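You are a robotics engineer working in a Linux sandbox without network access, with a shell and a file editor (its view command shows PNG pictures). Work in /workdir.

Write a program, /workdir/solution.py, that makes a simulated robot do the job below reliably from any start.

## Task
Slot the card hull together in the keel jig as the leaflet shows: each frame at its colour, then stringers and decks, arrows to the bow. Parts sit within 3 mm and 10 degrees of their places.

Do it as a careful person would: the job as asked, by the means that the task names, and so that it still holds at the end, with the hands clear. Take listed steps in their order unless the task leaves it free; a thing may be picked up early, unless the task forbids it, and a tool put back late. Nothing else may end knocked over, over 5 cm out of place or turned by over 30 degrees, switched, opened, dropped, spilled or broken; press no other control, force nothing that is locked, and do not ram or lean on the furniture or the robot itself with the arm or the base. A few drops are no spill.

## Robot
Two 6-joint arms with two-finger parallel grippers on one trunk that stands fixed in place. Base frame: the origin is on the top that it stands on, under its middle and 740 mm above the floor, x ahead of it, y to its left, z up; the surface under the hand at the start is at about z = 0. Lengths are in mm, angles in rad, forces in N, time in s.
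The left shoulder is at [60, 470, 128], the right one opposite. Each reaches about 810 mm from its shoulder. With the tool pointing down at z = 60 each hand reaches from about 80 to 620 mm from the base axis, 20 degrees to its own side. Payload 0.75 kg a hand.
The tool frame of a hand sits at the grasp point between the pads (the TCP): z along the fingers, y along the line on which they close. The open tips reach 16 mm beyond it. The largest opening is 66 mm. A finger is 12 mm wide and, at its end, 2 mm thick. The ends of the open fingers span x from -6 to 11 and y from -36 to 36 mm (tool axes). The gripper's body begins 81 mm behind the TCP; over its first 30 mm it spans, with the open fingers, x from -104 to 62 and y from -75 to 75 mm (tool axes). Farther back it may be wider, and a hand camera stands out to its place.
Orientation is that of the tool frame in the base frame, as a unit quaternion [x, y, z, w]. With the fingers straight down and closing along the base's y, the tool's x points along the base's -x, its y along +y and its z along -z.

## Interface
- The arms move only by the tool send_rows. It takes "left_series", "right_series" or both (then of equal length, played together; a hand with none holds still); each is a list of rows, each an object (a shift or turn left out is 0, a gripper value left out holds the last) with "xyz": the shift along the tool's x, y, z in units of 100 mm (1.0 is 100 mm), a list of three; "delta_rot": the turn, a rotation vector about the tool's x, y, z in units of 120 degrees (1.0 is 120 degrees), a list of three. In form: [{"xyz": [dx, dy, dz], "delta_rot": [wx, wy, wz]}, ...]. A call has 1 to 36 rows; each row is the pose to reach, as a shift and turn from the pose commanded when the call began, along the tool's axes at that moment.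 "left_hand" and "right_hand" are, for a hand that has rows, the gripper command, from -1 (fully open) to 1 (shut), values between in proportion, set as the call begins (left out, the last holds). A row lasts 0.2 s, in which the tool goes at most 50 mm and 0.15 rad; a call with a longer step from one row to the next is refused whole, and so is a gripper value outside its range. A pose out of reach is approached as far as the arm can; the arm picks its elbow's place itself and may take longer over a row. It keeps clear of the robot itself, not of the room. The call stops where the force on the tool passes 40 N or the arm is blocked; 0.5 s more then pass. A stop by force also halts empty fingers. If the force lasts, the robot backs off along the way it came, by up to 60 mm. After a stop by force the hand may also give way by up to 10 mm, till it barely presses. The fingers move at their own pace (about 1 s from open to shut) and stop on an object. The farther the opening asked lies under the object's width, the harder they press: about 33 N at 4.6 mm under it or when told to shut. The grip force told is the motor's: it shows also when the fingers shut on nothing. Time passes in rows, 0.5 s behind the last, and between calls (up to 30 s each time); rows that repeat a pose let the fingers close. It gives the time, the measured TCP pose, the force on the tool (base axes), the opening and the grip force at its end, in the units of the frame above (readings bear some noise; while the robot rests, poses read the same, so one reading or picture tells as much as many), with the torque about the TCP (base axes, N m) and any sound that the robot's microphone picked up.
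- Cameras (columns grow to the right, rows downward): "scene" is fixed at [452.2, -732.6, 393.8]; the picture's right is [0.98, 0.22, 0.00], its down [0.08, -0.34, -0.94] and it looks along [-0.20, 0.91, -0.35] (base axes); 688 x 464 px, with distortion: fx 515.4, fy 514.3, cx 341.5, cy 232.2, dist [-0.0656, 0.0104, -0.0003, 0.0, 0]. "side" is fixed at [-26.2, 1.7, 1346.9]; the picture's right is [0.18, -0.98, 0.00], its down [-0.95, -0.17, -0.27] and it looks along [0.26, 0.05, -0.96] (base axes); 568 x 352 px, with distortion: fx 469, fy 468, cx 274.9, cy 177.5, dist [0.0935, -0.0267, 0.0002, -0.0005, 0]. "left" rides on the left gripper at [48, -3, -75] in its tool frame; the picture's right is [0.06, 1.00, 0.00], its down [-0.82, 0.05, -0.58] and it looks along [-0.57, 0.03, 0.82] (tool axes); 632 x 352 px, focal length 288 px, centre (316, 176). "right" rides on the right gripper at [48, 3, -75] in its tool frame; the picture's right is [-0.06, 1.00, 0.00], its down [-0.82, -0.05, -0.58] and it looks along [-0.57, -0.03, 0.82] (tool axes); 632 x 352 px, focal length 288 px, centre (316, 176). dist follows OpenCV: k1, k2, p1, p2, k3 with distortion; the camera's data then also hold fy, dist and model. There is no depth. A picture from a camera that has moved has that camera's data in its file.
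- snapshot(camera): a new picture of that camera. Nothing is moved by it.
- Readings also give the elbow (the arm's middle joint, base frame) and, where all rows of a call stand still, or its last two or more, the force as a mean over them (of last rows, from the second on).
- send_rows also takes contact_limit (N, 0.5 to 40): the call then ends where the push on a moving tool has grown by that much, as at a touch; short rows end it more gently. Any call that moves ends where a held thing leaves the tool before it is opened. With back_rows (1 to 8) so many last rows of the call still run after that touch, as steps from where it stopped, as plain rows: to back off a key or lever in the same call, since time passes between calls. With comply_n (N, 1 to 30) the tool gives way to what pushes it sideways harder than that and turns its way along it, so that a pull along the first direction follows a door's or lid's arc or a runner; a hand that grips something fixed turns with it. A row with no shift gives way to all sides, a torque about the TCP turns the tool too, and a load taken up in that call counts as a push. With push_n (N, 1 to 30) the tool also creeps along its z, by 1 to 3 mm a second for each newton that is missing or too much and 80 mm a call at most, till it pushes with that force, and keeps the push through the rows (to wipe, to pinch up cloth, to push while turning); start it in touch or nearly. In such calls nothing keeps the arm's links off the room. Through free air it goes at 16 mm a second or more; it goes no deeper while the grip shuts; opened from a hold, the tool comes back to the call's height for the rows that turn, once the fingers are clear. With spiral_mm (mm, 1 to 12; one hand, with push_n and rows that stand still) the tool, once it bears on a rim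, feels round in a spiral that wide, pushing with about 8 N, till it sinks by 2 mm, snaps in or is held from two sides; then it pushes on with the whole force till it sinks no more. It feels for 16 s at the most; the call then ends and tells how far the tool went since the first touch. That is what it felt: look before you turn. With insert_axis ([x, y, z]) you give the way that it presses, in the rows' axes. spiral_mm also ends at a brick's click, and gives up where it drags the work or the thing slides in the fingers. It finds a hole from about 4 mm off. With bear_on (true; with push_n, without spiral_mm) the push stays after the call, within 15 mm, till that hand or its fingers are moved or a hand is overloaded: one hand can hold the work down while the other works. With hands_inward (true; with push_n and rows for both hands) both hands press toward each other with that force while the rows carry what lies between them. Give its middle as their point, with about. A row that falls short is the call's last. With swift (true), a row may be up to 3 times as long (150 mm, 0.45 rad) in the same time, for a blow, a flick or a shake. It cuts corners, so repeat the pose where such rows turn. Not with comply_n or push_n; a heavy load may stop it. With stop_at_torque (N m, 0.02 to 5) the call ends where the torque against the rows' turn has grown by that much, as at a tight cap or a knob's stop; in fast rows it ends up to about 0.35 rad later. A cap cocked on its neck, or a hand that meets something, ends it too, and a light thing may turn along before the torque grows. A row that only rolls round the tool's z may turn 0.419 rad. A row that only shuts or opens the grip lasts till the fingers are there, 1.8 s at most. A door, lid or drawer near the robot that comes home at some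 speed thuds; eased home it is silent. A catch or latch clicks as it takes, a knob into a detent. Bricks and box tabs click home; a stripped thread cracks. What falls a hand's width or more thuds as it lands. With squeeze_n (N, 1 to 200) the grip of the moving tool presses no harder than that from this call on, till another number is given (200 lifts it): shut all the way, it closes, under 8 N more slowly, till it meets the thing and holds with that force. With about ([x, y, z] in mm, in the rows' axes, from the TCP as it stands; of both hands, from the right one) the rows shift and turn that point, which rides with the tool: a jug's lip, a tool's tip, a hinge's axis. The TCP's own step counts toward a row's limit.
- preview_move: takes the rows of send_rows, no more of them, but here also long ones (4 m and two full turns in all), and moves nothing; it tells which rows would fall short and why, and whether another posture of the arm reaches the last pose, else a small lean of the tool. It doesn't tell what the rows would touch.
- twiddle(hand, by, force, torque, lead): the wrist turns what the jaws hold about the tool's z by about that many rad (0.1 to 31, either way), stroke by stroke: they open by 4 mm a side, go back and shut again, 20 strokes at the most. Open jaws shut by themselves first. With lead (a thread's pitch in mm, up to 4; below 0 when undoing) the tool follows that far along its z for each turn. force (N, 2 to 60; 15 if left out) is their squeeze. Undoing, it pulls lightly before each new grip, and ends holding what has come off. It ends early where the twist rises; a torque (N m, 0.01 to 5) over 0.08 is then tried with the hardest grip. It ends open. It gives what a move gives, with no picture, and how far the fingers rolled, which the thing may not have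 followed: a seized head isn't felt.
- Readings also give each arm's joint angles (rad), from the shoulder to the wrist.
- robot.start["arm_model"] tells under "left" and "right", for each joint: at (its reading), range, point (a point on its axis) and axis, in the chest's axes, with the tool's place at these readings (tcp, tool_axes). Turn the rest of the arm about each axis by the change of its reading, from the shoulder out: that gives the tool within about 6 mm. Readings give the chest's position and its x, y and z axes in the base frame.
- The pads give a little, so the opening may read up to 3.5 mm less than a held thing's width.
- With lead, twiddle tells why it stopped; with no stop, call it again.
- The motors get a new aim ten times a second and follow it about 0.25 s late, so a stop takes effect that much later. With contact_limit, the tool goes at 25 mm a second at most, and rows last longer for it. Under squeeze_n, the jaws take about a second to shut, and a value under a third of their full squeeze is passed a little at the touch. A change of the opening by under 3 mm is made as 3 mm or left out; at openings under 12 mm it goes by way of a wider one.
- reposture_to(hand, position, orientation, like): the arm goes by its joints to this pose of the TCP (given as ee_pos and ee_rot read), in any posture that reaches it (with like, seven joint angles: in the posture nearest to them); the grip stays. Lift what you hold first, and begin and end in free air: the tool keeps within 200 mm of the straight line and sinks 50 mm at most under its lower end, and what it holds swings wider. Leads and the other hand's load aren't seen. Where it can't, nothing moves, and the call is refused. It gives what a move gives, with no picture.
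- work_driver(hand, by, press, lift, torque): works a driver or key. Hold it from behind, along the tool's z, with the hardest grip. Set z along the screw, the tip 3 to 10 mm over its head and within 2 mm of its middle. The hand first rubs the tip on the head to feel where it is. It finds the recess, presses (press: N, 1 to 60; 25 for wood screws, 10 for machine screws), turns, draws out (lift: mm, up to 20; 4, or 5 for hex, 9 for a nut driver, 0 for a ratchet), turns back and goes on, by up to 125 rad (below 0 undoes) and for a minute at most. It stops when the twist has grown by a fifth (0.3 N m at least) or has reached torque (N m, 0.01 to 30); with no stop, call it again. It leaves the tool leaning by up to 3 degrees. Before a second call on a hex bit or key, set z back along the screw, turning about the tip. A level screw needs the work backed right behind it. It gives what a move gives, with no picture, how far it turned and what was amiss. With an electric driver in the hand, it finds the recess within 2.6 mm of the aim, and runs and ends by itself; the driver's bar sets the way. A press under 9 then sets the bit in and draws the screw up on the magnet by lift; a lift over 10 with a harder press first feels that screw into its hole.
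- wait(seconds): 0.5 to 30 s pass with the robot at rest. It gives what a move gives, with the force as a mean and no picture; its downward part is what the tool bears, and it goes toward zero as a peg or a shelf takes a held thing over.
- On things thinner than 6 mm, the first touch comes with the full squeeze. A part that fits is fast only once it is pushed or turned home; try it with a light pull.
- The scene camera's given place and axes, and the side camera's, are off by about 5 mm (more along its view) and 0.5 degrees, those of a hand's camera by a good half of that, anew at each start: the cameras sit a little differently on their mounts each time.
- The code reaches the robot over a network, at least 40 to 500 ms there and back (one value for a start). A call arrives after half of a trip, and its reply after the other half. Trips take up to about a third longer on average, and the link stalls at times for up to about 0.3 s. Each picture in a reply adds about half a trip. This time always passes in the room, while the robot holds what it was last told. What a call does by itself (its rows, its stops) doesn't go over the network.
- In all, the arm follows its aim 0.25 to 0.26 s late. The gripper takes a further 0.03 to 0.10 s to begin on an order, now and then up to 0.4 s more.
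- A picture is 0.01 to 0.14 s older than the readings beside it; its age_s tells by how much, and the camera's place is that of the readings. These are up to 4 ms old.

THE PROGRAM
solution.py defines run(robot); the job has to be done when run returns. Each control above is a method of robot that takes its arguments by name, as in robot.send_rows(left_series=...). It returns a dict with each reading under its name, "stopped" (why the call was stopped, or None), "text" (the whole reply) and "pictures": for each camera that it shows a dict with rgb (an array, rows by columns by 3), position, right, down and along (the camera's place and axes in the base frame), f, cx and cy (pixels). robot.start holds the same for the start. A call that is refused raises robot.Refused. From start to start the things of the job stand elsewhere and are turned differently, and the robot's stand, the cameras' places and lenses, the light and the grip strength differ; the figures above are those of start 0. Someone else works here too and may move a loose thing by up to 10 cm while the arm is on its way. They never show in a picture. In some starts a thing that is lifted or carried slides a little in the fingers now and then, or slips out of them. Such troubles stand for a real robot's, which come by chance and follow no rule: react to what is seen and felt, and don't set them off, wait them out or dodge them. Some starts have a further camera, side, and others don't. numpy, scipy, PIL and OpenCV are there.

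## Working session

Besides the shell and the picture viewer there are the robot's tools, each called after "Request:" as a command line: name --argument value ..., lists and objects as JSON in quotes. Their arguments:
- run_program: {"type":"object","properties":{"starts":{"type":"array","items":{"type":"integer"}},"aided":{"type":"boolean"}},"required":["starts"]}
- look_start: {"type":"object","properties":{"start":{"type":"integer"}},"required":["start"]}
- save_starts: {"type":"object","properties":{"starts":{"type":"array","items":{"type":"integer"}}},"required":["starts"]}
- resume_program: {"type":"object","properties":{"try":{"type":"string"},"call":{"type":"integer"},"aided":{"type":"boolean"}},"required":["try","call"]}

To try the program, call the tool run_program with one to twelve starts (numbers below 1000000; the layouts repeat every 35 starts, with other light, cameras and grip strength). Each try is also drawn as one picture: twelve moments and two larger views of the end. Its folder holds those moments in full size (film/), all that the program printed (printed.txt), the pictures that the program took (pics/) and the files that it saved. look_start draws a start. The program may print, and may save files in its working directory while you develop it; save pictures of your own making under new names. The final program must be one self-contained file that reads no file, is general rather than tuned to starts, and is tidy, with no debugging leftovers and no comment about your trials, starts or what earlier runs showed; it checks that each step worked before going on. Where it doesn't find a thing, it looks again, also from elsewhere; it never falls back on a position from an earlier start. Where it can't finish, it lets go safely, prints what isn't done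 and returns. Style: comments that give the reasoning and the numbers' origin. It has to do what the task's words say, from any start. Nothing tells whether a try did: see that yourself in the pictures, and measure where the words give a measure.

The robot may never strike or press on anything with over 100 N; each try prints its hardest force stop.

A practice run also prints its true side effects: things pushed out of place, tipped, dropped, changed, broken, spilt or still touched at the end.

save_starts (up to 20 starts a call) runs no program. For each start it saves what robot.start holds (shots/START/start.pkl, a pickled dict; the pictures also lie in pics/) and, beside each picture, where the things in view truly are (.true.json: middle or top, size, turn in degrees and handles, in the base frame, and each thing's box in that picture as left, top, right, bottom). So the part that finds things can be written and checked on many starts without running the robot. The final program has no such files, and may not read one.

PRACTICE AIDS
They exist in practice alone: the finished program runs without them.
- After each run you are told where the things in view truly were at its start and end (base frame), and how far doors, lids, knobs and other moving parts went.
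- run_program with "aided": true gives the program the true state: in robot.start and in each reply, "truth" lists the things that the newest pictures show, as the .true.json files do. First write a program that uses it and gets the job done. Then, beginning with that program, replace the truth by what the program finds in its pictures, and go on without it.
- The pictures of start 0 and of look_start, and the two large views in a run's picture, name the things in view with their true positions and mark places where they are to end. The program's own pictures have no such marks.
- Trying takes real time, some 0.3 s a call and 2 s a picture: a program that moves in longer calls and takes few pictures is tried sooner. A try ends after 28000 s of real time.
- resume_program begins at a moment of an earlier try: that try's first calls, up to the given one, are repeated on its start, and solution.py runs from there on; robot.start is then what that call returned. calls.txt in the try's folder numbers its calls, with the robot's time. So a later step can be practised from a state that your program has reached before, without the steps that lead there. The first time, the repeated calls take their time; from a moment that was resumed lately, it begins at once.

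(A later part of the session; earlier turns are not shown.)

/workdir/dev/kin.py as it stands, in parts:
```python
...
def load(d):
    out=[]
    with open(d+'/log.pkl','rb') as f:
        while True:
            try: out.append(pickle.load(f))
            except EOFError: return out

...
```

```bash
cd /workdir; head -150 runs/008_start5/printed.txt | cut -c1-230
```

```text
FIT_IN [c356] bow deck
LOCATE [c356] bow deck
   462.1 c357 l 21 to [ 40.6 344.9 259.5] miss [ 0.6  0.3  0.  -0.1  0.1 -0.4] open 65.9 F [-13.   4. -11.]
      see 137l 0.70/607 0.1s (0.7 0.2)
      spot bow deck 0.00
      spot fore deck 0.31 [ 26.3 367.7   0. ] 85
      spot middle deck 0.00
      spot stern deck 0.19 [ 30.5 355.9   0. ] -119
   465.8 c359 l 11 to [-189.3  274.6  258.7] miss [ 1.7  0.7 -1.7 -0.   0.2  0.3] open 65.9 F [ 6. -9.  7.]
      see 138l 0.71/392 0.1s (1.3 0.1)
      spot bow deck 0.00
      spot fore deck 0.64 [-196.4  257.8    0. ] 101
      spot middle deck 0.00
      spot stern deck 0.85 [-185.3  257.4    0. ] 98
   469.2 c361 l 10 to [-159.    74.6  258.9] miss [-0.5 -2.  -0.2  0.1  0.4 -0. ] open 65.9 F [ -4.  15. -11.]
      see 139l 0.68/655 0.1s (0.9 0.1)
      spot bow deck 0.67 [  21.5 -292.6    0. ] -116
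      spot middle deck 0.58 [-180.6 -275.9    0. ] -154
INSPECT [c362] bow deck
   473.5 c363 r 15 to [  -9.2 -324.5  142.8] miss [ 0.3  1.6  0.1 -0.1  0.1 -0.2] open 65.9 F [-11.  -9.  -4.]
      see 140r 0.72/381 0.0s (0.9 0.3)
      spot bow deck 0.73 [  22.2 -292.9    0. ] -112
      see 140r 0.72/383 0.1s (0.1 0.0) | bow 0.82/111 by [-0.6 -0.5  0.3 -0.   0.1 -0.6] at [  22.  -292.2    0.3] -112.9
      see 140r 0.72/382 0.1s (0.1 0.0) | bow 0.45/109 by [ 1.   0.5  0.1 -0.   0.  -1.2] at [   1.8 -283.5    0.1] 66.5
      see 140r 0.72/382 0.1s (0.1 0.0) | bow 0.20/118 by [-8.1  0.7  0.  -0.   0.   4. ] at [  18.4 -300.2    0. ] 71.6
      see 140r 0.72/380 0.1s (0.1 0.0) | bow 0.20/111 by [ 2.1 -2.3 -0.   0.   0.  -1.1] at [  17.2 -281.5   -0. ] -23.5
      see 140r 0.72/380 0.1s (0.1 0.0) | bow 0.23/105 by [-1.8  2.3 -0.   0.  -0.  -0.1] at [   8.6 -301.7   -0. ] 157.6
      ->  at [  22.  -292.2    0.3] -112.9 bonus 0.0
PASS_ON [c364] bow deck
PICK [c364] right bow deck  grasp [  0.  -11.    8.5] z [0.0, -0.17, -0.98]
   480.4 c365 r 21 to [  11.3 -287.8  104.1] miss [-0.3 -1.  -0.9 -0.1  0.   0.1] open 65.9 F [-13.  -9.  -2.]
      see 141r 0.69/290 0.1s (1.1 0.2) | bow 0.83/110 by [ 0.2  0.2  0.3 -0.2 -0.  -0.1] at [  22.  -292.5    0.6] -113.1
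   482.6 c367 r  6 to [  11.5 -288.    50.3] miss [-0.4  0.7  0.2  0.1 -0.1  0.2] open 41.7 F [2. 3. 6.]
      see 142r 0.69/187 0.1s (0.3 0.2) | bow 0.82/153 by [-0.2 -0.   0.1  0.2 -0.1  0. ] at [  22.1 -292.3    0.7] -113.0
   484.7 c369 r  5 to [  11.5 -287.8   25.4] miss [ 0.6 -0.  -0.2 -0.3 -0.3  0.5] open 41.7 F [2. 1. 6.]
      see 143r 0.69/146 0.0s (0.3 0.0)
   486.7 c371 r  5 to [  12.5 -287.6   25.1] miss [-1.  -0.4 -0.3 -0.3  0.  -0.1] open 21.1 F [-1. -1.  0.]
   488.4 c372 r  5 to [  11.6 -287.9   49.8] miss [ 1.8 -0.1 -1.6 -0.3 -0.   0.4] open 21.1 F [ -2.  -1. -10.]
   490.3 c373 r  6 to [  13.3 -288.   114.1] miss [ 3.3 -0.3 -0.9 -0.2  0.1  0.4] open 21.1 F [-2. -1. -8.]
   493.6 c374 r 13 to [ -0.  -58.4 112.5] miss [-0.6 -0.3 -2.8 -0.   0.  -0.1] open 21.1 F [-13. -22.  -5.]
   496.5 c375 l 10 to [  2.5 127.7 143.3] miss [-0.5 -2.5  3.9  0.4 -0.4 -0.5] open 65.9 F [ 2. -1.  8.]
      see 144l 145r 0.72/500 0.67/308 0.2s (1.1 0.2) (1.1 0.2) | hull [ 0.1  0.2 -0.1  0. ] | bow 0.67/59 0.54/129 by [ 0.  -0.1 -0.3  0.   0.1 -0.2] at [  0.3 -68.4  85.6] 179.7
      see 144l 145r 0.72/502 0.67/308 0.2s (1.1 0.2) (1.0 0.2) | hull [ 0.1  0.2 -0.1  0. ] | bow 0.67/59 0.55/129 by [ 0.  -0.1 -0.3  0.   0.1 -0.2] at [  0.3 -68.4  85.6] 179.7
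      see 144l 145r 0.72/501 0.67/308 0.2s (1.1 0.2) (1.0 0.2) | hull [ 0.1  0.2 -0.1  0. ] | bow 0.67/59 0.55/128 by [ 0.  -0.1 -0.3  0.   0.1 -0.2] at [  0.3 -68.4  85.6] 179.7
      see 144l 145r 0.72/500 0.67/309 0.2s (1.1 0.2) (1.1 0.2) | hull [ 0.1  0.2 -0.1  0. ] | bow 0.67/59 0.55/128 by [ 0.  -0.1 -0.3 -0.   0.1 -0.2] at [  0.3 -68.4  85.6] 179.7
   499.7 c378 r  6 to [  0.  -58.4  54.9] miss [-0.8 -0.7  0.4  0.2  0.2 -0.3] open 21.1 F [3. 4. 5.]
   501.4 c379 r  5 to [  0.  -58.4  45.4] miss [ 0.3 -0.6  1.  -0.  -0.2  0.2] open 21.1 F [0. 0. 7.]
LET_GO [c379] right bow deck
   503.0 c380 r  5 to [  0.3 -59.   46.4] miss [-0.3 -0.6  0.4 -0.3 -0.   0. ] open 35.9 F [ -6. -12.  -4.]
   504.3 c381 r  3 to [ -0.  -59.6  61.8] miss [-0.1 -0.3  3.1  0.1 -0.1 -0.1] open 35.9 F [ 5.  7. -5.]
   506.0 c382 r  5 to [ -0.1 -59.9 114.1] miss [ 1.4 -0.9 -0.6  0.1  0.1  0.3] open 35.9 F [ -2.  -2. -10.]
      see 146l 147r 0.73/430 0.68/546 0.2s (0.2 0.0) (0.1 0.1) | hull [ 0.1  0.1 -0.1  0.1] | bow 0.63/65 0.62/117 by [ 0.7 -0.6  0.  -0.2 -1.2  0.9] at [ -0.4 -69.   21.6] -178.9
   509.4 c385 r  9 to [-116.9 -176.9  198.1] miss [ 0.   0.   2.8  0.  -0.4 -0.1] open 65.9 F [ 6. 11.  2.]
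PICK [c385] left bow deck  grasp [  0.  -11.    8.5] z [0.0, 0.0, -1.0]
   512.1 c386 l 10 to [ -0.1 -61.4 103.8] miss [ 0.1 -0.5 -0.7  0.1 -0.1 -0.1] open 65.9 F [-15.  26.  -6.]
      see 148l 0.72/539 0.1s (0.8 0.1) | bow 0.61/134 by [-0.   0.1 -0.3  0.  -0.5  0.1] at [ -0.4 -69.1  21.3] -178.8
   514.0 c388 l  4 to [  0.1 -61.5  70.6] miss [-1.6 -0.2 -1.1 -0.  -0.1  0.2] open 42.1 F [ 2. -5.  7.]
      see 149l 0.72/469 0.1s (0.2 0.1) | bow 0.57/161 by [-0.   0.2 -0.3  0.1 -0.4 -0.2] at [ -0.3 -69.3  21. ] -179.0
   516.0 c390 l  5 to [  0.3 -61.6  45.3] miss [-0.8  0.1  0.6 -0.   0.   0.4] open 42.1 F [ 2. -6.  6.]
      see 150l 0.75/387 0.1s (0.2 0.1)
   517.5 c392 l  2 to [  0.4 -61.7  45.1] miss [-0.3 -0.4  0.4  0.2 -0.2 -0. ] open 42.1 F [-14.  23.  -3.]
   519.2 c393 l  5 to [  0.2 -62.2  45.4] miss [ 0.6 -0.3 -0.1 -0.3  0.1  0. ] open 21.1 F [  7. -12.   0.]
   520.9 c394 l  5 to [  0.8 -62.5  70.3] miss [-0.5  1.  -1.3  0.2  0.1 -0.1] open 21.1 F [-3.  3. -9.]
   522.6 c395 l  5 to [  0.2 -61.4 113.8] miss [ 0.   0.3  0.6 -0.   0.  -0.1] open 21.1 F [-2.  3. -9.]
   529.9 c396 l 33 to [-117.8  153.8  112.7] miss [ 0.6 -0.9 -0.2 -0.3  0.1 -0.1] open 21.1 F [  8. -13.   2.]
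   532.5 c397 r  9 to [-117.     7.8  181.9] miss [ 0.3 -1.5 -0.2 -0.2  0.1 -0.2] open 65.9 F [ -5. -18.  -5.]
      see 151r 152l 0.67/467 0.74/308 0.2s (0.8 0.1) (0.8 0.1) | hull [ 0.1  0.1 -0.1  0.1] | bow 0.59/75 0.51/145 by [ 0.4  0.4  0.  -0.4  0.2  0.8] off [ 2.   0.8 22.3 -0.5  0.4  0.8]
      see 151r 152l 0.67/468 0.74/308 0.2s (0.8 0.1) (0.8 0.1) | hull [ 0.2  0.  -0.1  0. ] | bow 0.57/73 0.51/144 by [ 0.4  0.4  0.1 -0.5  0.2  0.7] off [ 2.   0.8 22.4 -0.5  0.5  0.8]
      see 151r 152l 0.67/466 0.74/299 0.2s (0.9 0.1) (0.7 0.2) | hull [ 0.1  0.1 -0.1  0. ] | bow 0.63/73 0.49/144 by [-0.3  0.4 -0.1 -0.6  0.4 -0.3] off [ 1.4  0.7 22.2 -0.6  0.6 -0.2]
      see 151r 152l 0.67/465 0.75/300 0.2s (0.8 0.1) (0.8 0.1) | hull [ 0.1  0.  -0.1  0.1] | bow 0.31/76 0.67/143 by [-0.5  2.9 -4.9  3.8  0.7 -0.5] off [ 1.1  3.3 17.4  3.7  0.9 -0.4]
SET_IN [c399] left bow deck
   535.0 c400 l  3 to [-118.4  153.1  103.5] miss [ 0.5  0.7 -0.1 -0.1  0.1  0.2] open 21.1 F [ 2. -2.  8.]
      see 153r 154l 0.67/450 0.75/321 0.1s (0.1 0.0) (0.1 0.0) | hull [ 0.2  0.  -0.1 -0. ] | bow 0.58/75 0.56/149 by [ 0.1 -0.1  0.3 -0.   0.3  0.1] off [ 1.5  0.8 13.4  0.1  0.3  0.3]
   536.8 c403 l  2 to [-118.6  153.2  103.2] miss [-0.3  0.6 -0.4  0.   0.2  0.4] open 21.1 F [  8. -11.   1.]
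   538.3 c404 l  4 to [-118.6  153.2   91.2] miss [ 1.2 -0.1  4.1 -0.3 -0.4 -0. ] open 21.1 F [ 2. -1. 19.]
FEEL_IN [c404] left bow deck  
   545.2 c405 l 31 to [-118.6  153.2   91.5] miss [ 0.5 -0.1  3.2 -0.4 -0.3 -0. ] open 20.7 F [ 1. -1. 16.]
   546.3 c406 l  2 to [-118.6  153.2   91.2] miss [ 0.7 -0.1  3.3 -0.5 -0.4 -0. ] open 20.7 F [ 2.  2. 16.]
      see 155r 156l 0.67/435 0.74/352 0.2s (0.2 0.0) (0.4 0.0) | hull [ 0.2 -0.5 -0.1  1.4] | bow 0.61/69 0.56/146 by [ 0.3 -1.  -0.2 -5.  -0.7  0.5] off [ 1.1 -0.6  4.4 -5.2 -2.6  0.5]
   548.3 c409 l  3 to [-116.9  151.6  102.7] miss [ 0.1  1.2 -0.4 -0.  -0.   0.1] open 20.7 F [-6. 12. -4.]
      see 157r 158l 0.67/438 0.75/318 0.1s (0.2 0.0) (0.2 0.0) | hull [ 0.1 -0.6 -0.1 -0.2] | bow 0.57/74 0.55/150 by [ 0.  -0.1 -0.1 -0.3 -0.3  0.1] off [ 2.4  1.2 12.7 -0.3  1.1  0.2]
   550.2 c412 l  2 to [-118.9  151.5  102.8] miss [ 1.3  0.1 -0.3 -0.1  0.1  0. ] open 20.7 F [  8. -13.  -0.]
   551.7 c413 l  4 to [-118.9  151.5   90.8] miss [ 1.2 -1.5  4.3 -0.4 -0.2 -0. ] open 20.7 F [ 4. -6. 18.]
FEEL_IN [c413] left bow deck  
   558.6 c414 l 31 to [-118.9  151.5   91.2] miss [-1.  -0.5  2.2 -0.3 -0.   0.1] open 20.7 F [-1.  0.  9.]
   559.7 c415 l  2 to [-118.9  151.5   90.8] miss [-0.9 -0.6  2.7 -0.4 -0.1 -0.1] open 20.7 F [-1. -1. 12.]
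   561.0 c416 l  3 to [-118.9  151.5   87.8] miss [ 0.4 -0.8  5.1 -0.6 -0.1 -0.2] open 20.7 F [ 0. -4. 20.]
FEEL_IN [c416] left bow deck  
   567.9 c417 l 31 to [-118.9  151.5   89.1] miss [-0.3 -1.2  3.7 -0.5 -0.3 -0.2] open 20.7 F [ 0.  0. 18.]
   569.1 c418 l  3 to [-118.9  151.5   87.8] miss [ 0.5 -1.7  4.9 -0.6 -0.5 -0.2] open 20.7 F [ 1. -4. 25.]
      see 159r 160l 0.66/442 0.75/349 0.1s (0.2 0.1) (0.1 0.0) | hull [ 0.2 -0.2 -0.1 -0.2] | bow 0.42/78 0.50/146 by [-0.2  1.5  2.2  5.9 -0.2  0.7] off [ 1.6 -0.7  5.4  5.3 -1.   0.5]
      see 159r 160l 0.66/442 0.75/349 0.1s (0.2 0.1) (0.1 0.0) | hull [ 0.2 -0.3 -0.1 -0.2] | bow 0.44/74 0.53/150 by [-0.1  1.7  2.5  7.4 -0.2  0.2] off [ 1.7 -0.4  5.7  6.8 -0.9  0.1]
      see 159r 160l 0.67/440 0.75/348 0.1s (0.2 0.1) (0.1 0.0) | hull [ 0.2 -0.2 -0.1 -0.2] | bow 0.59/54 0.50/129 by [-0.2  2.1  1.8  7.7  0.1  0.2] off [ 1.6 -0.1  5.1  7.1 -0.6  0. ]
      see 159r 160l 0.66/440 0.75/349 0.1s (0.2 0.1) (0.0 0.1) | hull [ 0.2 -0.2 -0.1 -0.2] | bow 0.61/54 0.51/131 by [-0.1  1.9  2.4  7.9  0.   0.2] off [ 1.7 -0.4  5.6  7.3 -0.7  0. ]
   571.6 c421 l  3 to [-118.8  153.   101.6] miss [-0.2 -0.  -0.   0.2 -0.1  0. ] open 20.7 F [  8. -14.   1.]
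      see 161r 162l 0.66/448 0.75/375 0.2s (0.1 0.0) (0.2 0.1) | hull [ 0.2 -0.1 -0.1  0. ] | bow 0.58/76 0.55/158 by [ 0.2  0.1  0.5  0.9 -0.  -0.2] off [ 0.6  0.  13.9  1.3 -0.4 -0.2]
   574.0 c424 l  5 to [-118.7  153.4   89.2] miss [ 1.3  0.4  5.2 -0.4 -0.6  0.1] open 20.7 F [ 4. -4. 24.]
FEEL_IN [c424] left bow deck  
   581.0 c425 l 31 to [-118.7  153.4   90.7] miss [-0.2 -0.9  3.1 -0.6 -0.3 -0.2] open 20.7 F [ 0.  1. 14.]
   582.2 c426 l  3 to [-118.7  153.4   89.2] miss [ 1.2 -1.5  4.2 -0.9 -0.5 -0.1] open 20.7 F [ 2. -2. 18.]
      see 163r 164l 0.67/457 0.74/419 0.2s (0.1 0.0) (0.4 0.0) | hull [ 0.2 -0.5 -0.1  1.8] | bow 0.57/71 0.54/154 by [ 0.  -0.5 -0.  -2.7 -0.3 -0. ] off [ 1.2 -1.4  5.4 -3.4 -2.6  0.1]
      see 163r 164l 0.67/455 0.74/419 0.2s (0.1 0.0) (0.4 0.0) | hull [ 0.2 -0.5 -0.1  1.8] | bow 0.58/74 0.54/155 by [ 0.  -0.6 -0.  -2.7 -0.3  0. ] off [ 1.2 -1.5  5.4 -3.4 -2.6  0.2]
      see 163r 164l 0.67/456 0.74/421 0.2s (0.1 0.0) (0.4 0.0) | hull [ 0.2 -0.5 -0.1  1.8] | bow 0.58/74 0.54/155 by [ 0.1 -0.6  0.1 -2.7 -0.2  0. ] off [ 1.2 -1.5  5.5 -3.4 -2.6  0.2]
      see 163r 164l 0.67/457 0.74/421 0.2s (0.1 0.0) (0.4 0.0) | hull [ 0.2 -0.5 -0.1  1.8] | bow 0.57/71 0.54/154 by [ 0.  -0.6 -0.  -2.8 -0.3 -0. ] off [ 1.2 -1.5  5.4 -3.5 -2.6  0.2]
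   584.5 c429 l  2 to [-116.4  152.5  100.9] miss [-1.   1.  -0.4 -0.2 -0.   0. ] open 20.7 F [-7. 11. -4.]
      see 165r 166l 0.67/460 0.75/386 0.2s (0.2 0.0) (0.1 0.0) | hull [ 0.1 -0.1 -0.1  0. ] | bow 0.60/75 0.54/156 by [-0.   0.1 -0.3 -0.3 -0.1  0.1] off [ 2.   0.4 12.3 -0.4  1.5  0.1]
      see 165r 166l 0.67/461 0.75/387 0.2s (0.2 0.0) (0.1 0.0) | hull [ 0.1 -0.1 -0.  -0. ] | bow 0.60/75 0.53/152 by [-0.   0.  -0.3 -0.4 -0.1  0.2] off [ 1.9  0.4 12.3 -0.4  1.6  0.1]
      see 165r 166l 0.67/460 0.75/386 0.2s (0.2 0.0) (0.1 0.0) | hull [ 0.1 -0.1 -0.1  0. ] | bow 0.60/75 0.54/154 by [-0.   0.  -0.3 -0.4 -0.1  0.1] off [ 1.9  0.4 12.3 -0.4  1.5  0.1]
      see 165r 166l 0.67/461 0.75/387 0.2s (0.2 0.0) (0.1 0.0) | hull [ 0.1 -0.1 -0.1 -0.1] | bow 0.60/75 0.54/156 by [-0.   0.  -0.3 -0.4 -0.1  0.2] off [ 2.   0.4 12.3 -0.4  1.6  0.1]
   586.8 c432 l  2 to [-118.8  152.7  101.2] miss [1.3 0.2 0.  0.1 0.1 0.1] open 20.7 F [  8. -11.  -1.]
   588.5 c433 l  5 to [-118.8  152.7   89.2] miss [ 0.4 -1.1  3.9 -0.4 -0.1  0.2] open 20.7 F [ 4. -4. 16.]
FEEL_IN [c433] left bow deck  
   595.5 c434 l 31 to [-118.8  152.7   89.3] miss [-0.6 -0.8  2.2 -0.5 -0.1 -0. ] open 20.7 F [-1. -2. 12.]
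   596.5 c435 l  2 to [-118.8  152.7   89.2] miss [ 0.2 -0.6  2.4 -0.4 -0.1 -0. ] open 20.7 F [-5.  5.  5.]
   597.8 c436 l  3 to [-118.8  152.7   86.2] miss [ 0.7 -0.9  5.3 -0.5 -0.4 -0.1] open 20.7 F [ 2. -4. 17.]
FEEL_IN [c436] left bow deck  
   604.7 c437 l 31 to [-118.8  152.7   87.7] miss [-0.2 -0.9  3.6 -0.5 -0.4  0.2] open 20.7 F [-2.  4. 14.]
   606.0 c438 l  3 to [-118.8  152.7   86.2] miss [ 0.4 -1.1  4.9 -0.8 -0.2  0.1] open 20.7 F [-1. -1. 20.]
      see 167r 168l 0.68/453 0.75/404 0.2s (0.1 0.0) (0.3 0.0) | hull [ 0.1 -0.1 -0.1 -0.3] | bow 0.41/78 0.53/155 by [-0.1  1.3  2.3  6.7 -0.5  0.6] off [ 1.5 -0.3  5.6  6.1 -0.6  0.9]
      see 167r 168l 0.68/451 0.75/404 0.2s (0.1 0.0) (0.3 0.0) | hull [ 0.1 -0.1 -0.1 -0.2] | bow 0.63/56 0.53/137 by [-0.   1.4  2.6  7.9 -0.   0.4] off [ 1.5 -0.2  5.9  7.2 -0.2  0.7]
      see 167r 168l 0.68/452 0.75/404 0.2s (0.1 0.0) (0.3 0.0) | hull [ 0.1 -0.1 -0.1 -0.2] | bow 0.60/59 0.51/143 by [-0.1  1.5  2.3  7.8 -0.2  0.4] off [ 1.4 -0.1  5.7  7.2 -0.4  0.7]
      see 167r 168l 0.68/452 0.74/389 0.2s (0.1 0.0) (0.3 0.0) | hull [ 0.1 -0.1 -0.1 -0.3] | bow 0.50/64 0.54/151 by [ 0.1  1.3  3.   8.1 -0.4  0.3] off [ 1.6 -0.3  6.2  7.5 -0.5  0.6]
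TROUBLE the bow deck does not go in
the bow deck does not go in; trying again
RECOVER [c440] bow deck
   608.9 c441 l  5 to [-117.6  151.3   91.6] miss [-0.7 -0.5  0.  -0.2  0.   0. ] open 35.1 F [ 3. -6.  0.]
   610.2 c442 l  3 to [-118.3  150.8  113.7] miss [ 0.1 -0.3 -0.2  0.1  0.1 -0.1] open 35.5 F [ -0.  -0. -11.]
FIT_IN [c442] bow deck
LOCATE [c442] bow deck
INSPECT [c442] bow deck
   614.5 c443 r 18 to [ -69.2 -366.8  216.2] miss [ 0.4 -0.3  0.4  0.1  0.1 -0. ] open 65.9 F [9. 9. 4.]
   616.2 c444 l  5 to [-119.1  118.8  211.1] miss [ 0.7  3.3  0.5 -0.   0.3  0.3] open 65.5 F [  1.  -0. -10.]
      see 169l 0.65/579 0.0s (1.1 0.2)
      spot bow deck 0.43 [-117.3  181.    22. ] -1
      see 169l 0.66/552 0.1s (0.1 0.0) | bow 0.37/60 by [ 0.3  6.   0.   0.   0.  -1.4] off [  1.   25.8 -43.9  -0.    0.1  -1.9]
      see 169l 0.66/538 0.1s (0.1 0.0) | bow 0.30/39 by [ 2.9  4.9 -0.   0.   0.   0.3] off [ -2.5  -7.  -44.   -0.2  -0.  179.8]
      see 169l 0.66/549 0.1s (0.2 0.0) | bow 0.20/56 by [-9.   4.9  0.  -0.  -0.  -0.7] off [  9.6  14.8 -43.9  -0.2  -0.1 178.8]
      see 169l 0.66/527 0.1s (0.1 0.0) | bow 0.18/73 by [-3.2 10.9 -0.  -0.  -0.   0.7] off [-21.4   5.8 -43.9  -0.1   0.1  90.2]
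      see 169l 0.65/534 0.1s (0.1 0.0) | bow 0.22/70 by [ 3.   9.4 -0.  -0.  -0.   0.2] off [ 20.9   5.6 -44.    0.1   0.1 -90.3]
      SEEK FAILED bow deck
   630.0 c447 l 56 to [-134.1  129.5  258.9] miss [-1.3 -1.3 -0.3 -0.2  0.1  0.2] open 65.5 F [  4. -10.   5.]
      see 170l 0.52/205 1.0s (1.2 0.2)
      spot bow deck 0.36 [-119.3  168.9   22. ] 2
   634.1 c449 l 10 to [-103.8  -70.4  259.1] miss [ 0.8  1.9 -0.2  0.  -0.2 -0.2] open 65.5 F [ -7.  24. -15.]
      see 171l 0.69/624 0.1s (1.6 0.2)
      spot bow deck 0.14 [-171.   181.6   22. ] 22
   648.2 c452 l 55 to [ 35.7 177.  259.7] miss [ 0.3 -1.1  0.3  0.2 -0.  -0.3] open 65.5 F [ 16. -11.  10.]
      see 172l 0.63/301 0.0s (0.5 0.1)
      spot bow deck 0.19 [-151.4  152.9   22. ] 155
   651.2 c454 l  8 to [ 87.3  73.5 260.2] miss [-2.2 -0.7 -1.   0.3  0.3  0.2] open 65.5 F [-22.  18. -16.]
```

View /workdir/runs/008_start5/film.png

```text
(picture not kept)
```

```bash
cd /workdir; cat dev/m.py; ls runs/008_start5/pics | head -8; ls runs/008_start5/ov | head -50 | tr '\n' ' '; cd runs/008_start5/ov; python /workdir/dev/m.py /workdir/v/a.png 2 153_right.jpg 154_left.jpg 155_right.jpg 156_left.jpg 159_right.jpg 160_left.jpg scale=0.75
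```

```text
# montage: m.py out cols [crop=x0,y0,x1,y1] [scale=s] files...
import sys,cv2,numpy as np
out,cols=sys.argv[1],int(sys.argv[2]); crop=None; sc=1; ims=[]
for a in sys.argv[3:]:
    if a.startswith('crop='): crop=None if a=='crop=' else list(map(int,a[5:].split(',')))
    elif a.startswith('scale='): sc=float(a[6:])
    else:
        im=cv2.imread(a)
        if crop: im=im[crop[1]:crop[3],crop[0]:crop[2]]
        im=cv2.resize(im,None,fx=sc,fy=sc,interpolation=cv2.INTER_AREA if sc<1 else cv2.INTER_CUBIC)
        cv2.putText(im,a.split('/')[-1][:-4],(4,14),0,0.5,(0,255,255),1); ims.append(im)
h=max(i.shape[0] for i in ims); w=max(i.shape[1] for i in ims)
ims=[cv2.copyMakeBorder(i,0,h-i.shape[0],0,w-i.shape[1],0) for i in ims]
while len(ims)%cols: ims.append(np.zeros_like(ims[0]))
cv2.imwrite(out,np.vstack([np.hstack(ims[i:i+cols]) for i in range(0,len(ims),cols)]))
399_left.json
399_left.png
402_left.json
402_left.png
404_left.json
404_left.png
406_left.json
406_left.png
137_left.jpg 138_left.jpg 139_left.jpg 140_right.jpg 141_right.jpg 142_right.jpg 143_right.jpg 144_left.jpg 145_right.jpg 146_left.jpg 147_right.jpg 148_left.jpg 149_left.jpg 150_left.jpg 151_right.jpg 152_left.jpg 153_right.jpg 154_left.jpg 155_right.jpg 156_left.jpg 157_right.jpg 158_left.jpg 159_right.jpg 160_left.jpg 161_right.jpg 162_left.jpg 163_right.jpg 164_left.jpg 165_right.jpg 166_left.jpg 167_right.jpg 168_left.jpg 169_left.jpg 170_left.jpg 171_left.jpg 172_left.jpg 173_left.jpg 174_left.jpg 175_right.jpg 176_right.jpg 177_right.jpg 178_right.jpg 179_right.jpg 180_left.jpg 181_left.jpg 182_left.jpg 183_left.jpg 184_left.jpg 185_right.jpg 186_right.jpg 
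```

View /workdir/v/a.png

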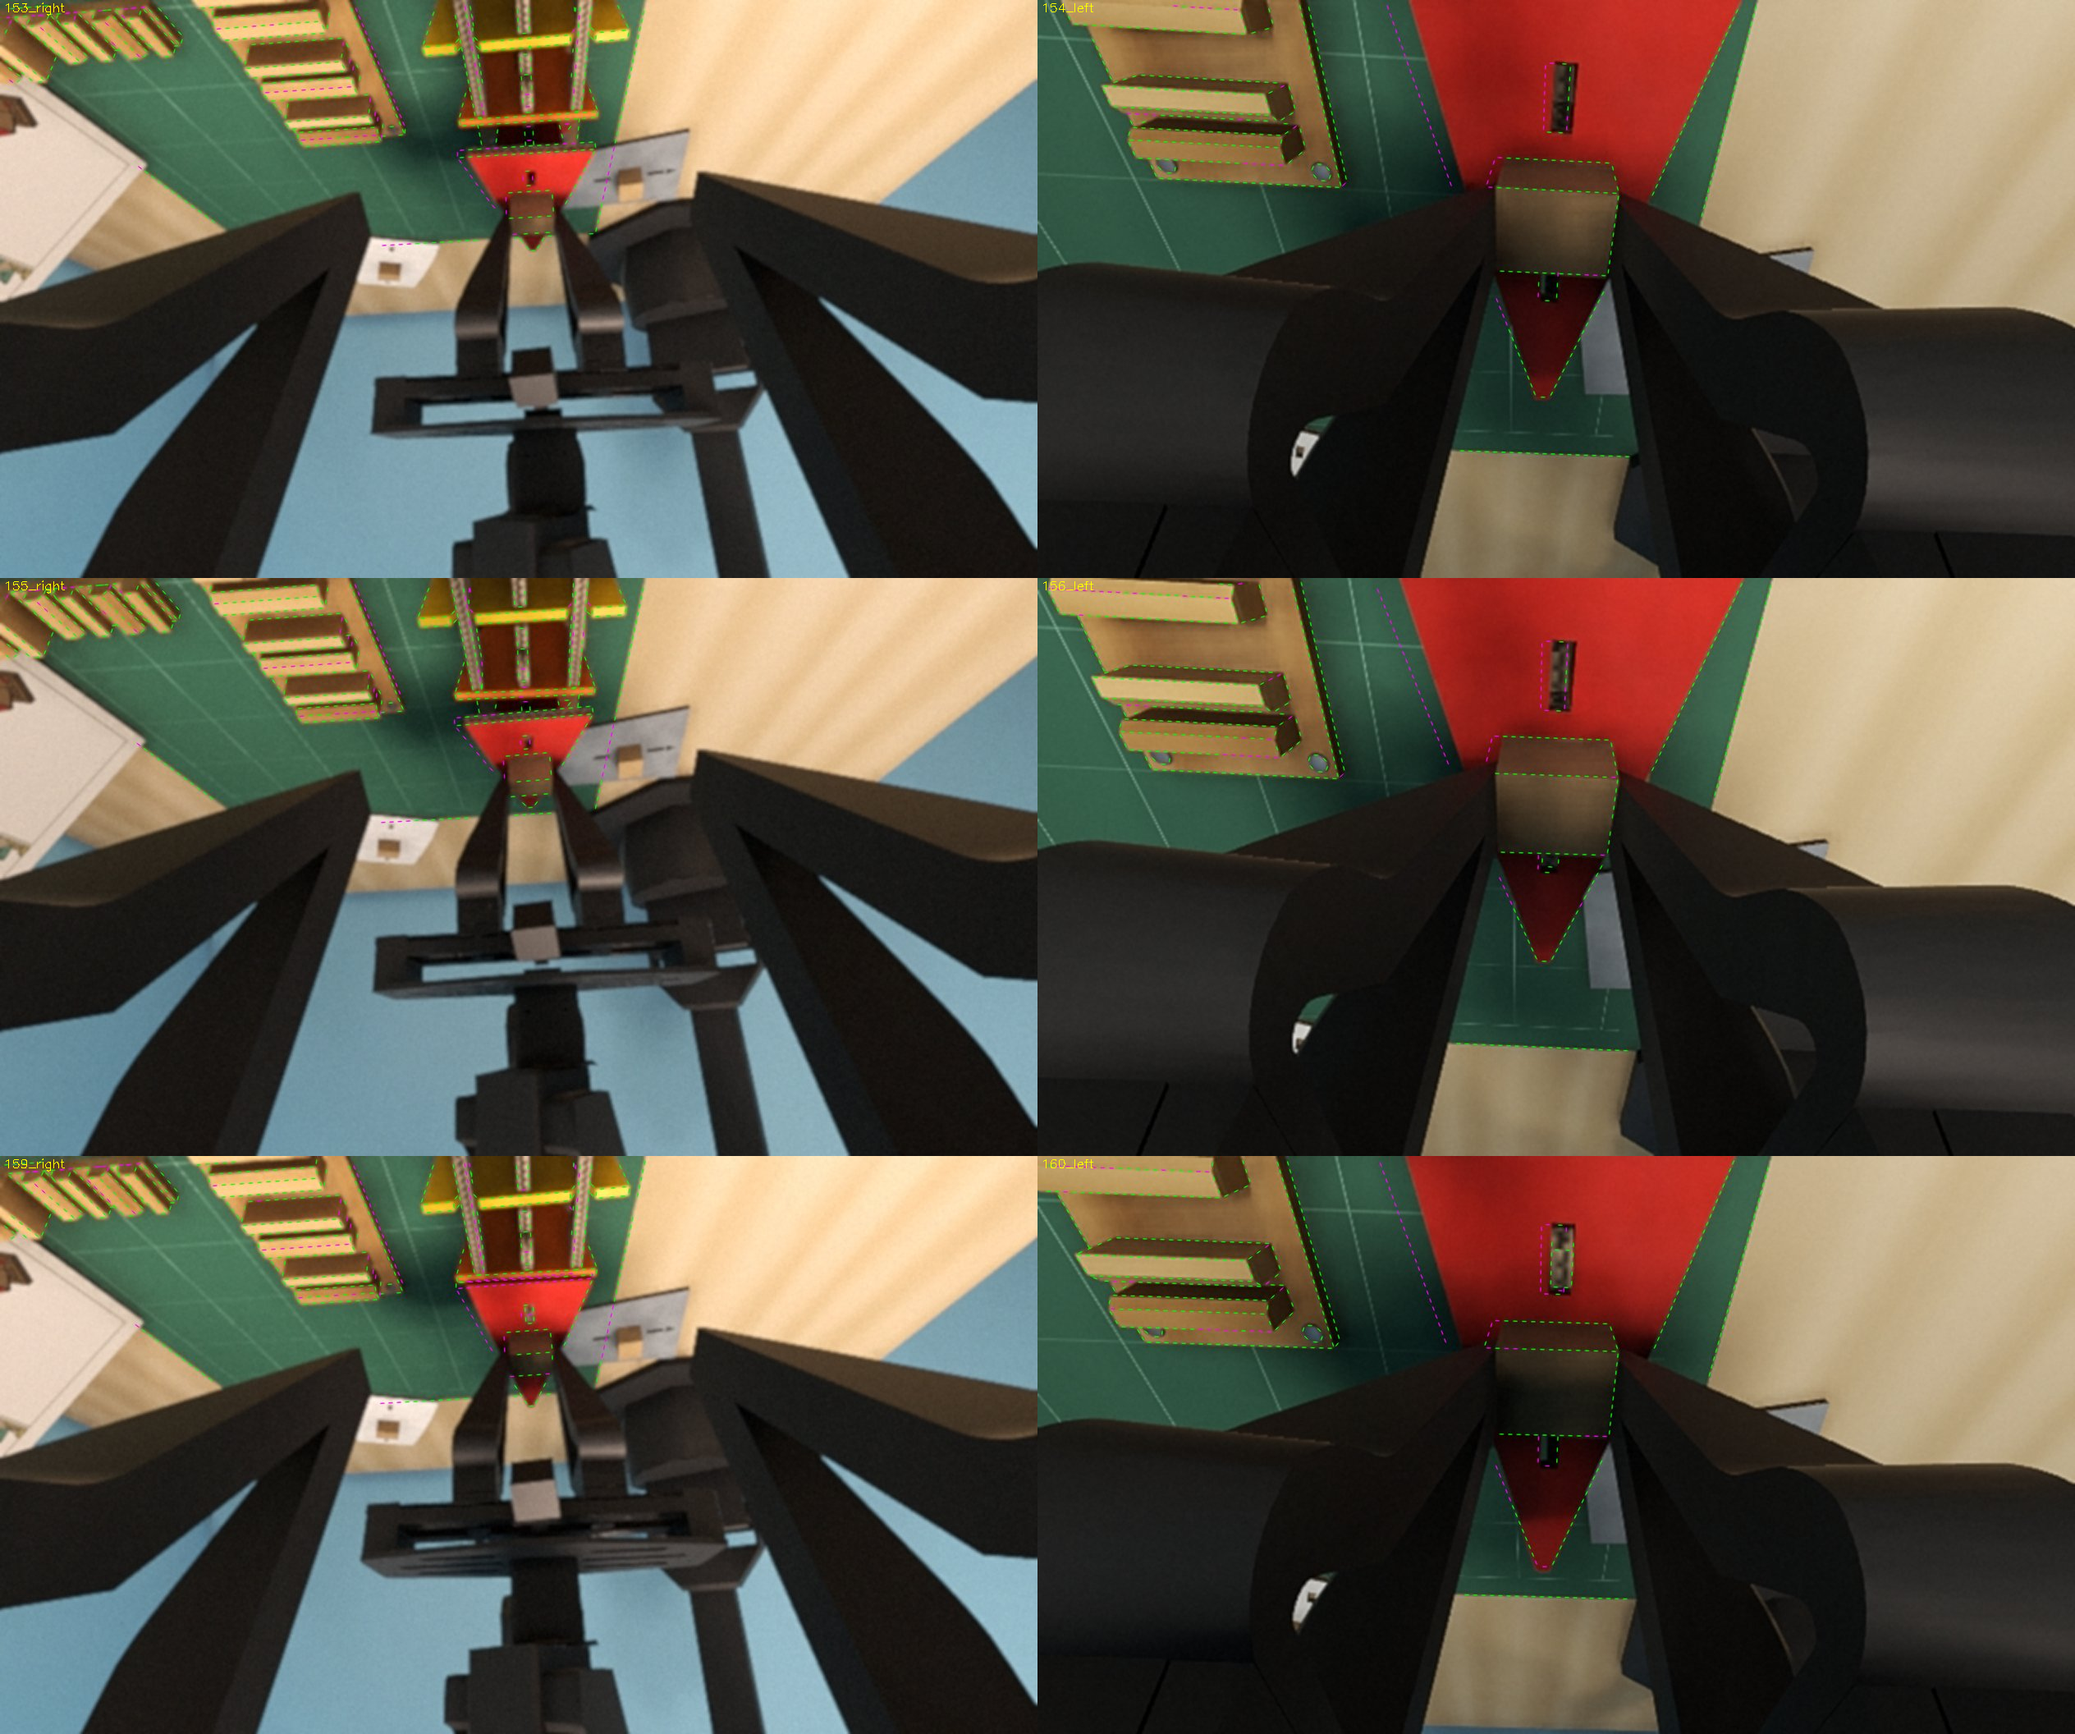

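```bash
cd /workdir; python - <<'E'
import json,glob
for f in sorted(glob.glob('shots/5/pics/*.true.json'))[:4]:
    d=json.load(open(f)); 
    L=d if isinstance(d,list) else d.get('things',d)
    for t in L:
        if 'deck' in str(t): print(f[-20:],t)
E
cd runs/008_start5/ov; python /workdir/dev/m.py /workdir/v/a.png 2 140_right.jpg 141_right.jpg 142_right.jpg 149_left.jpg scale=0.75
```

```text
s/000_left.true.json {'name': 'bow deck', 'centre': [357.0, -222.0, 10.0], 'size': [104.0, 63.0, 19.0], 'yaw': 157.0, 'tilt': 0, 'foot_top_z': [0.0, 19.0]}
s/000_left.true.json {'name': 'fore deck', 'centre': [377.0, 471.0, 10.0], 'size': [124.0, 92.0, 19.0], 'yaw': -110.0, 'tilt': 0, 'foot_top_z': [0.0, 19.0], 'box': [554, 31, 632, 142]}
s/000_left.true.json {'name': 'middle deck', 'centre': [153.0, -208.0, 10.0], 'size': [82.0, 92.0, 19.0], 'yaw': -66.0, 'tilt': 0, 'foot_top_z': [0.0, 19.0]}
s/000_left.true.json {'name': 'stern deck', 'centre': [149.0, 327.0, 10.0], 'size': [102.0, 90.0, 19.0], 'yaw': 8.0, 'tilt': 0, 'foot_top_z': [0.0, 19.0]}
/000_right.true.json {'name': 'bow deck', 'centre': [357.0, -222.0, 10.0], 'size': [104.0, 63.0, 19.0], 'yaw': 157.0, 'tilt': 0, 'foot_top_z': [0.0, 19.0], 'box': [163, 0, 236, 117]}
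/000_right.true.json {'name': 'fore deck', 'centre': [377.0, 471.0, 10.0], 'size': [124.0, 92.0, 19.0], 'yaw': -110.0, 'tilt': 0, 'foot_top_z': [0.0, 19.0]}
/000_right.true.json {'name': 'middle deck', 'centre': [153.0, -208.0, 10.0], 'size': [82.0, 92.0, 19.0], 'yaw': -66.0, 'tilt': 0, 'foot_top_z': [0.0, 19.0]}
/000_right.true.json {'name': 'stern deck', 'centre': [149.0, 327.0, 10.0], 'size': [102.0, 90.0, 19.0], 'yaw': 8.0, 'tilt': 0, 'foot_top_z': [0.0, 19.0]}
/000_scene.true.json {'name': 'bow deck', 'centre': [357.0, -222.0, 10.0], 'size': [104.0, 63.0, 19.0], 'yaw': 157.0, 'tilt': 0, 'foot_top_z': [0.0, 19.0], 'box': [321, 347, 406, 394]}
/000_scene.true.json {'name': 'fore deck', 'centre': [377.0, 471.0, 10.0], 'size': [124.0, 92.0, 19.0], 'yaw': -110.0, 'tilt': 0, 'foot_top_z': [0.0, 19.0], 'box': [432, 208, 485, 227]}
/000_scene.true.json {'name': 'middle deck', 'centre': [153.0, -208.0, 10.0], 'size': [82.0, 92.0, 19.0], 'yaw': -66.0, 'tilt': 0, 'foot_top_z': [0.0, 19.0], 'box': [191, 321, 267, 357]}
/000_scene.true.json {'name': 'stern deck', 'centre': [149.0, 327.0, 10.0], 'size': [102.0, 90.0, 19.0], 'yaw': 8.0, 'tilt': 0, 'foot_top_z': [0.0, 19.0], 'box': [326, 214, 377, 231]}
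s/000_side.true.json {'name': 'bow deck', 'centre': [357.0, -222.0, 10.0], 'size': [104.0, 63.0, 19.0], 'yaw': 157.0, 'tilt': 0, 'foot_top_z': [0.0, 19.0], 'box': [329, 86, 355, 121]}
s/000_side.true.json {'name': 'fore deck', 'centre': [377.0, 471.0, 10.0], 'size': [124.0, 92.0, 19.0], 'yaw': -110.0, 'tilt': 0, 'foot_top_z': [0.0, 19.0], 'box': [88, 234, 149, 285]}
s/000_side.true.json {'name': 'middle deck', 'centre': [153.0, -208.0, 10.0], 'size': [82.0, 92.0, 19.0], 'yaw': -66.0, 'tilt': 0, 'foot_top_z': [0.0, 19.0], 'box': [366, 135, 410, 174]}
s/000_side.true.json {'name': 'stern deck', 'centre': [149.0, 327.0, 10.0], 'size': [102.0, 90.0, 19.0], 'yaw': 8.0, 'tilt': 0, 'foot_top_z': [0.0, 19.0], 'box': [211, 266, 260, 325]}
```

View /workdir/v/a.png

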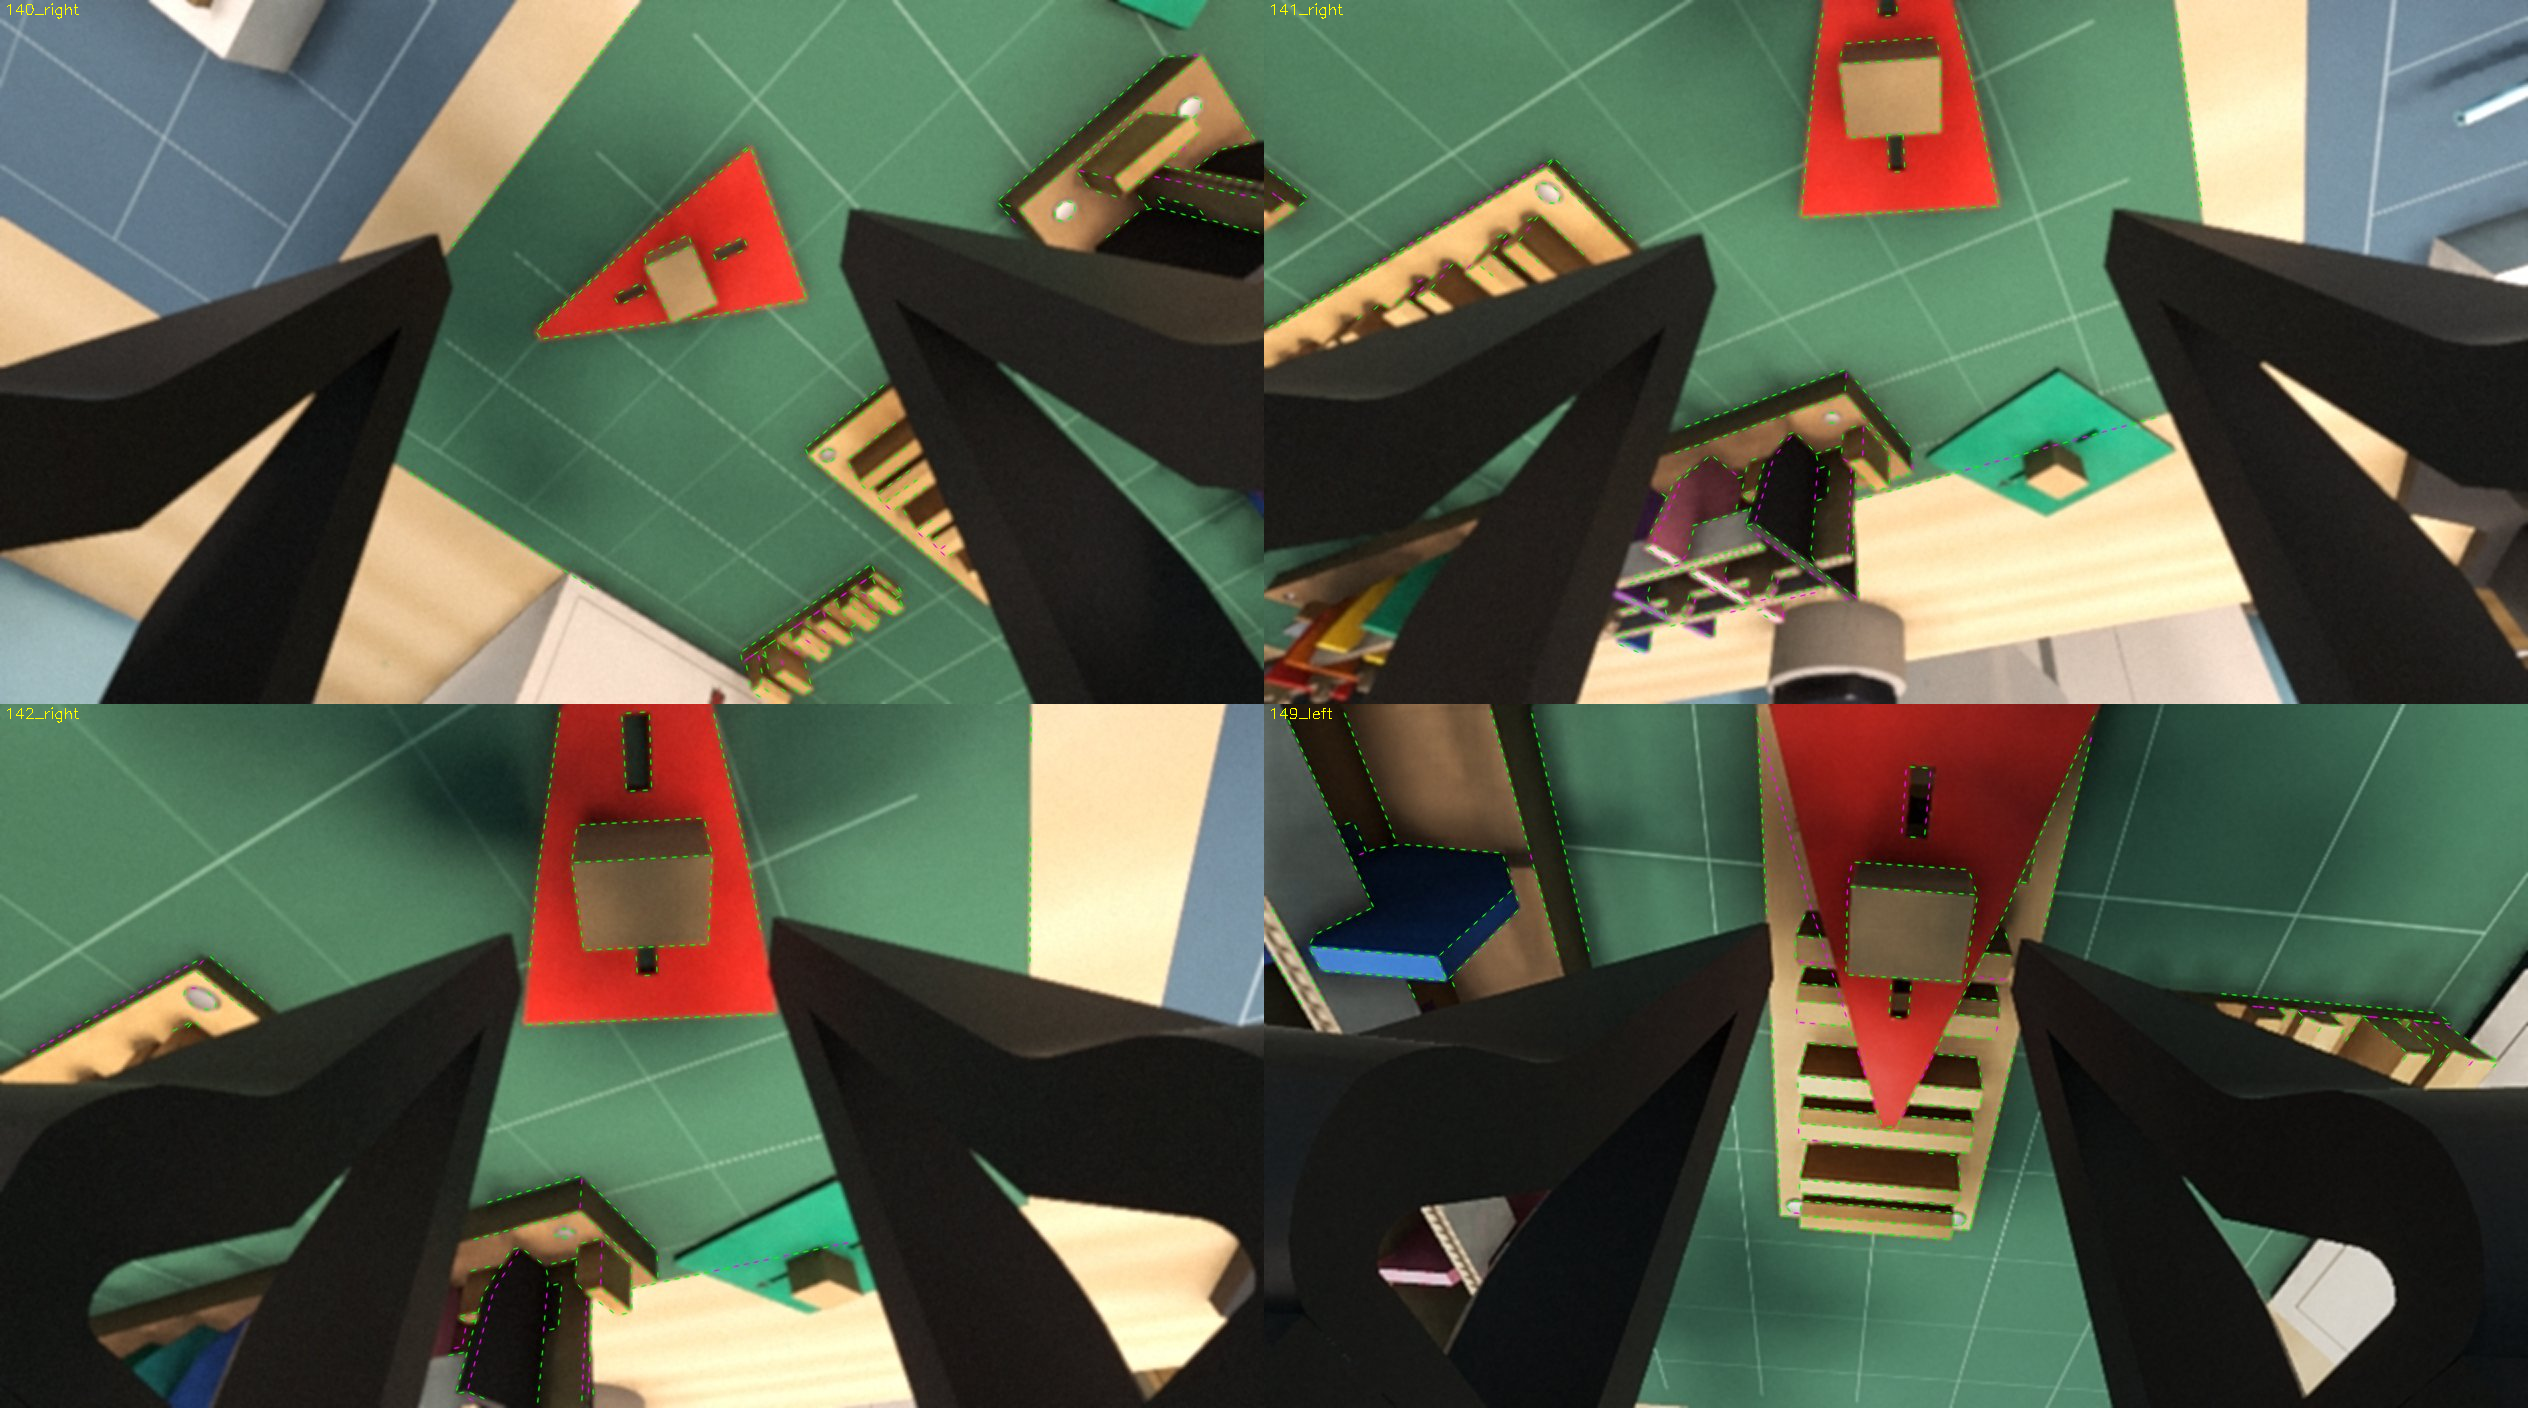

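```bash
cd /workdir/runs/008_start5/ov; python /workdir/dev/m.py /workdir/v/a.png 3 crop=380,0,900,440 143_right.jpg 145_right.jpg 147_right.jpg 148_left.jpg 150_left.jpg 152_left.jpg  144_left.jpg 146_left.jpg 169_left.jpg; grep -n "side eff\|broken" -r /workdir/runs/007_start5/printed.txt | head
```

```text
(no output)
```

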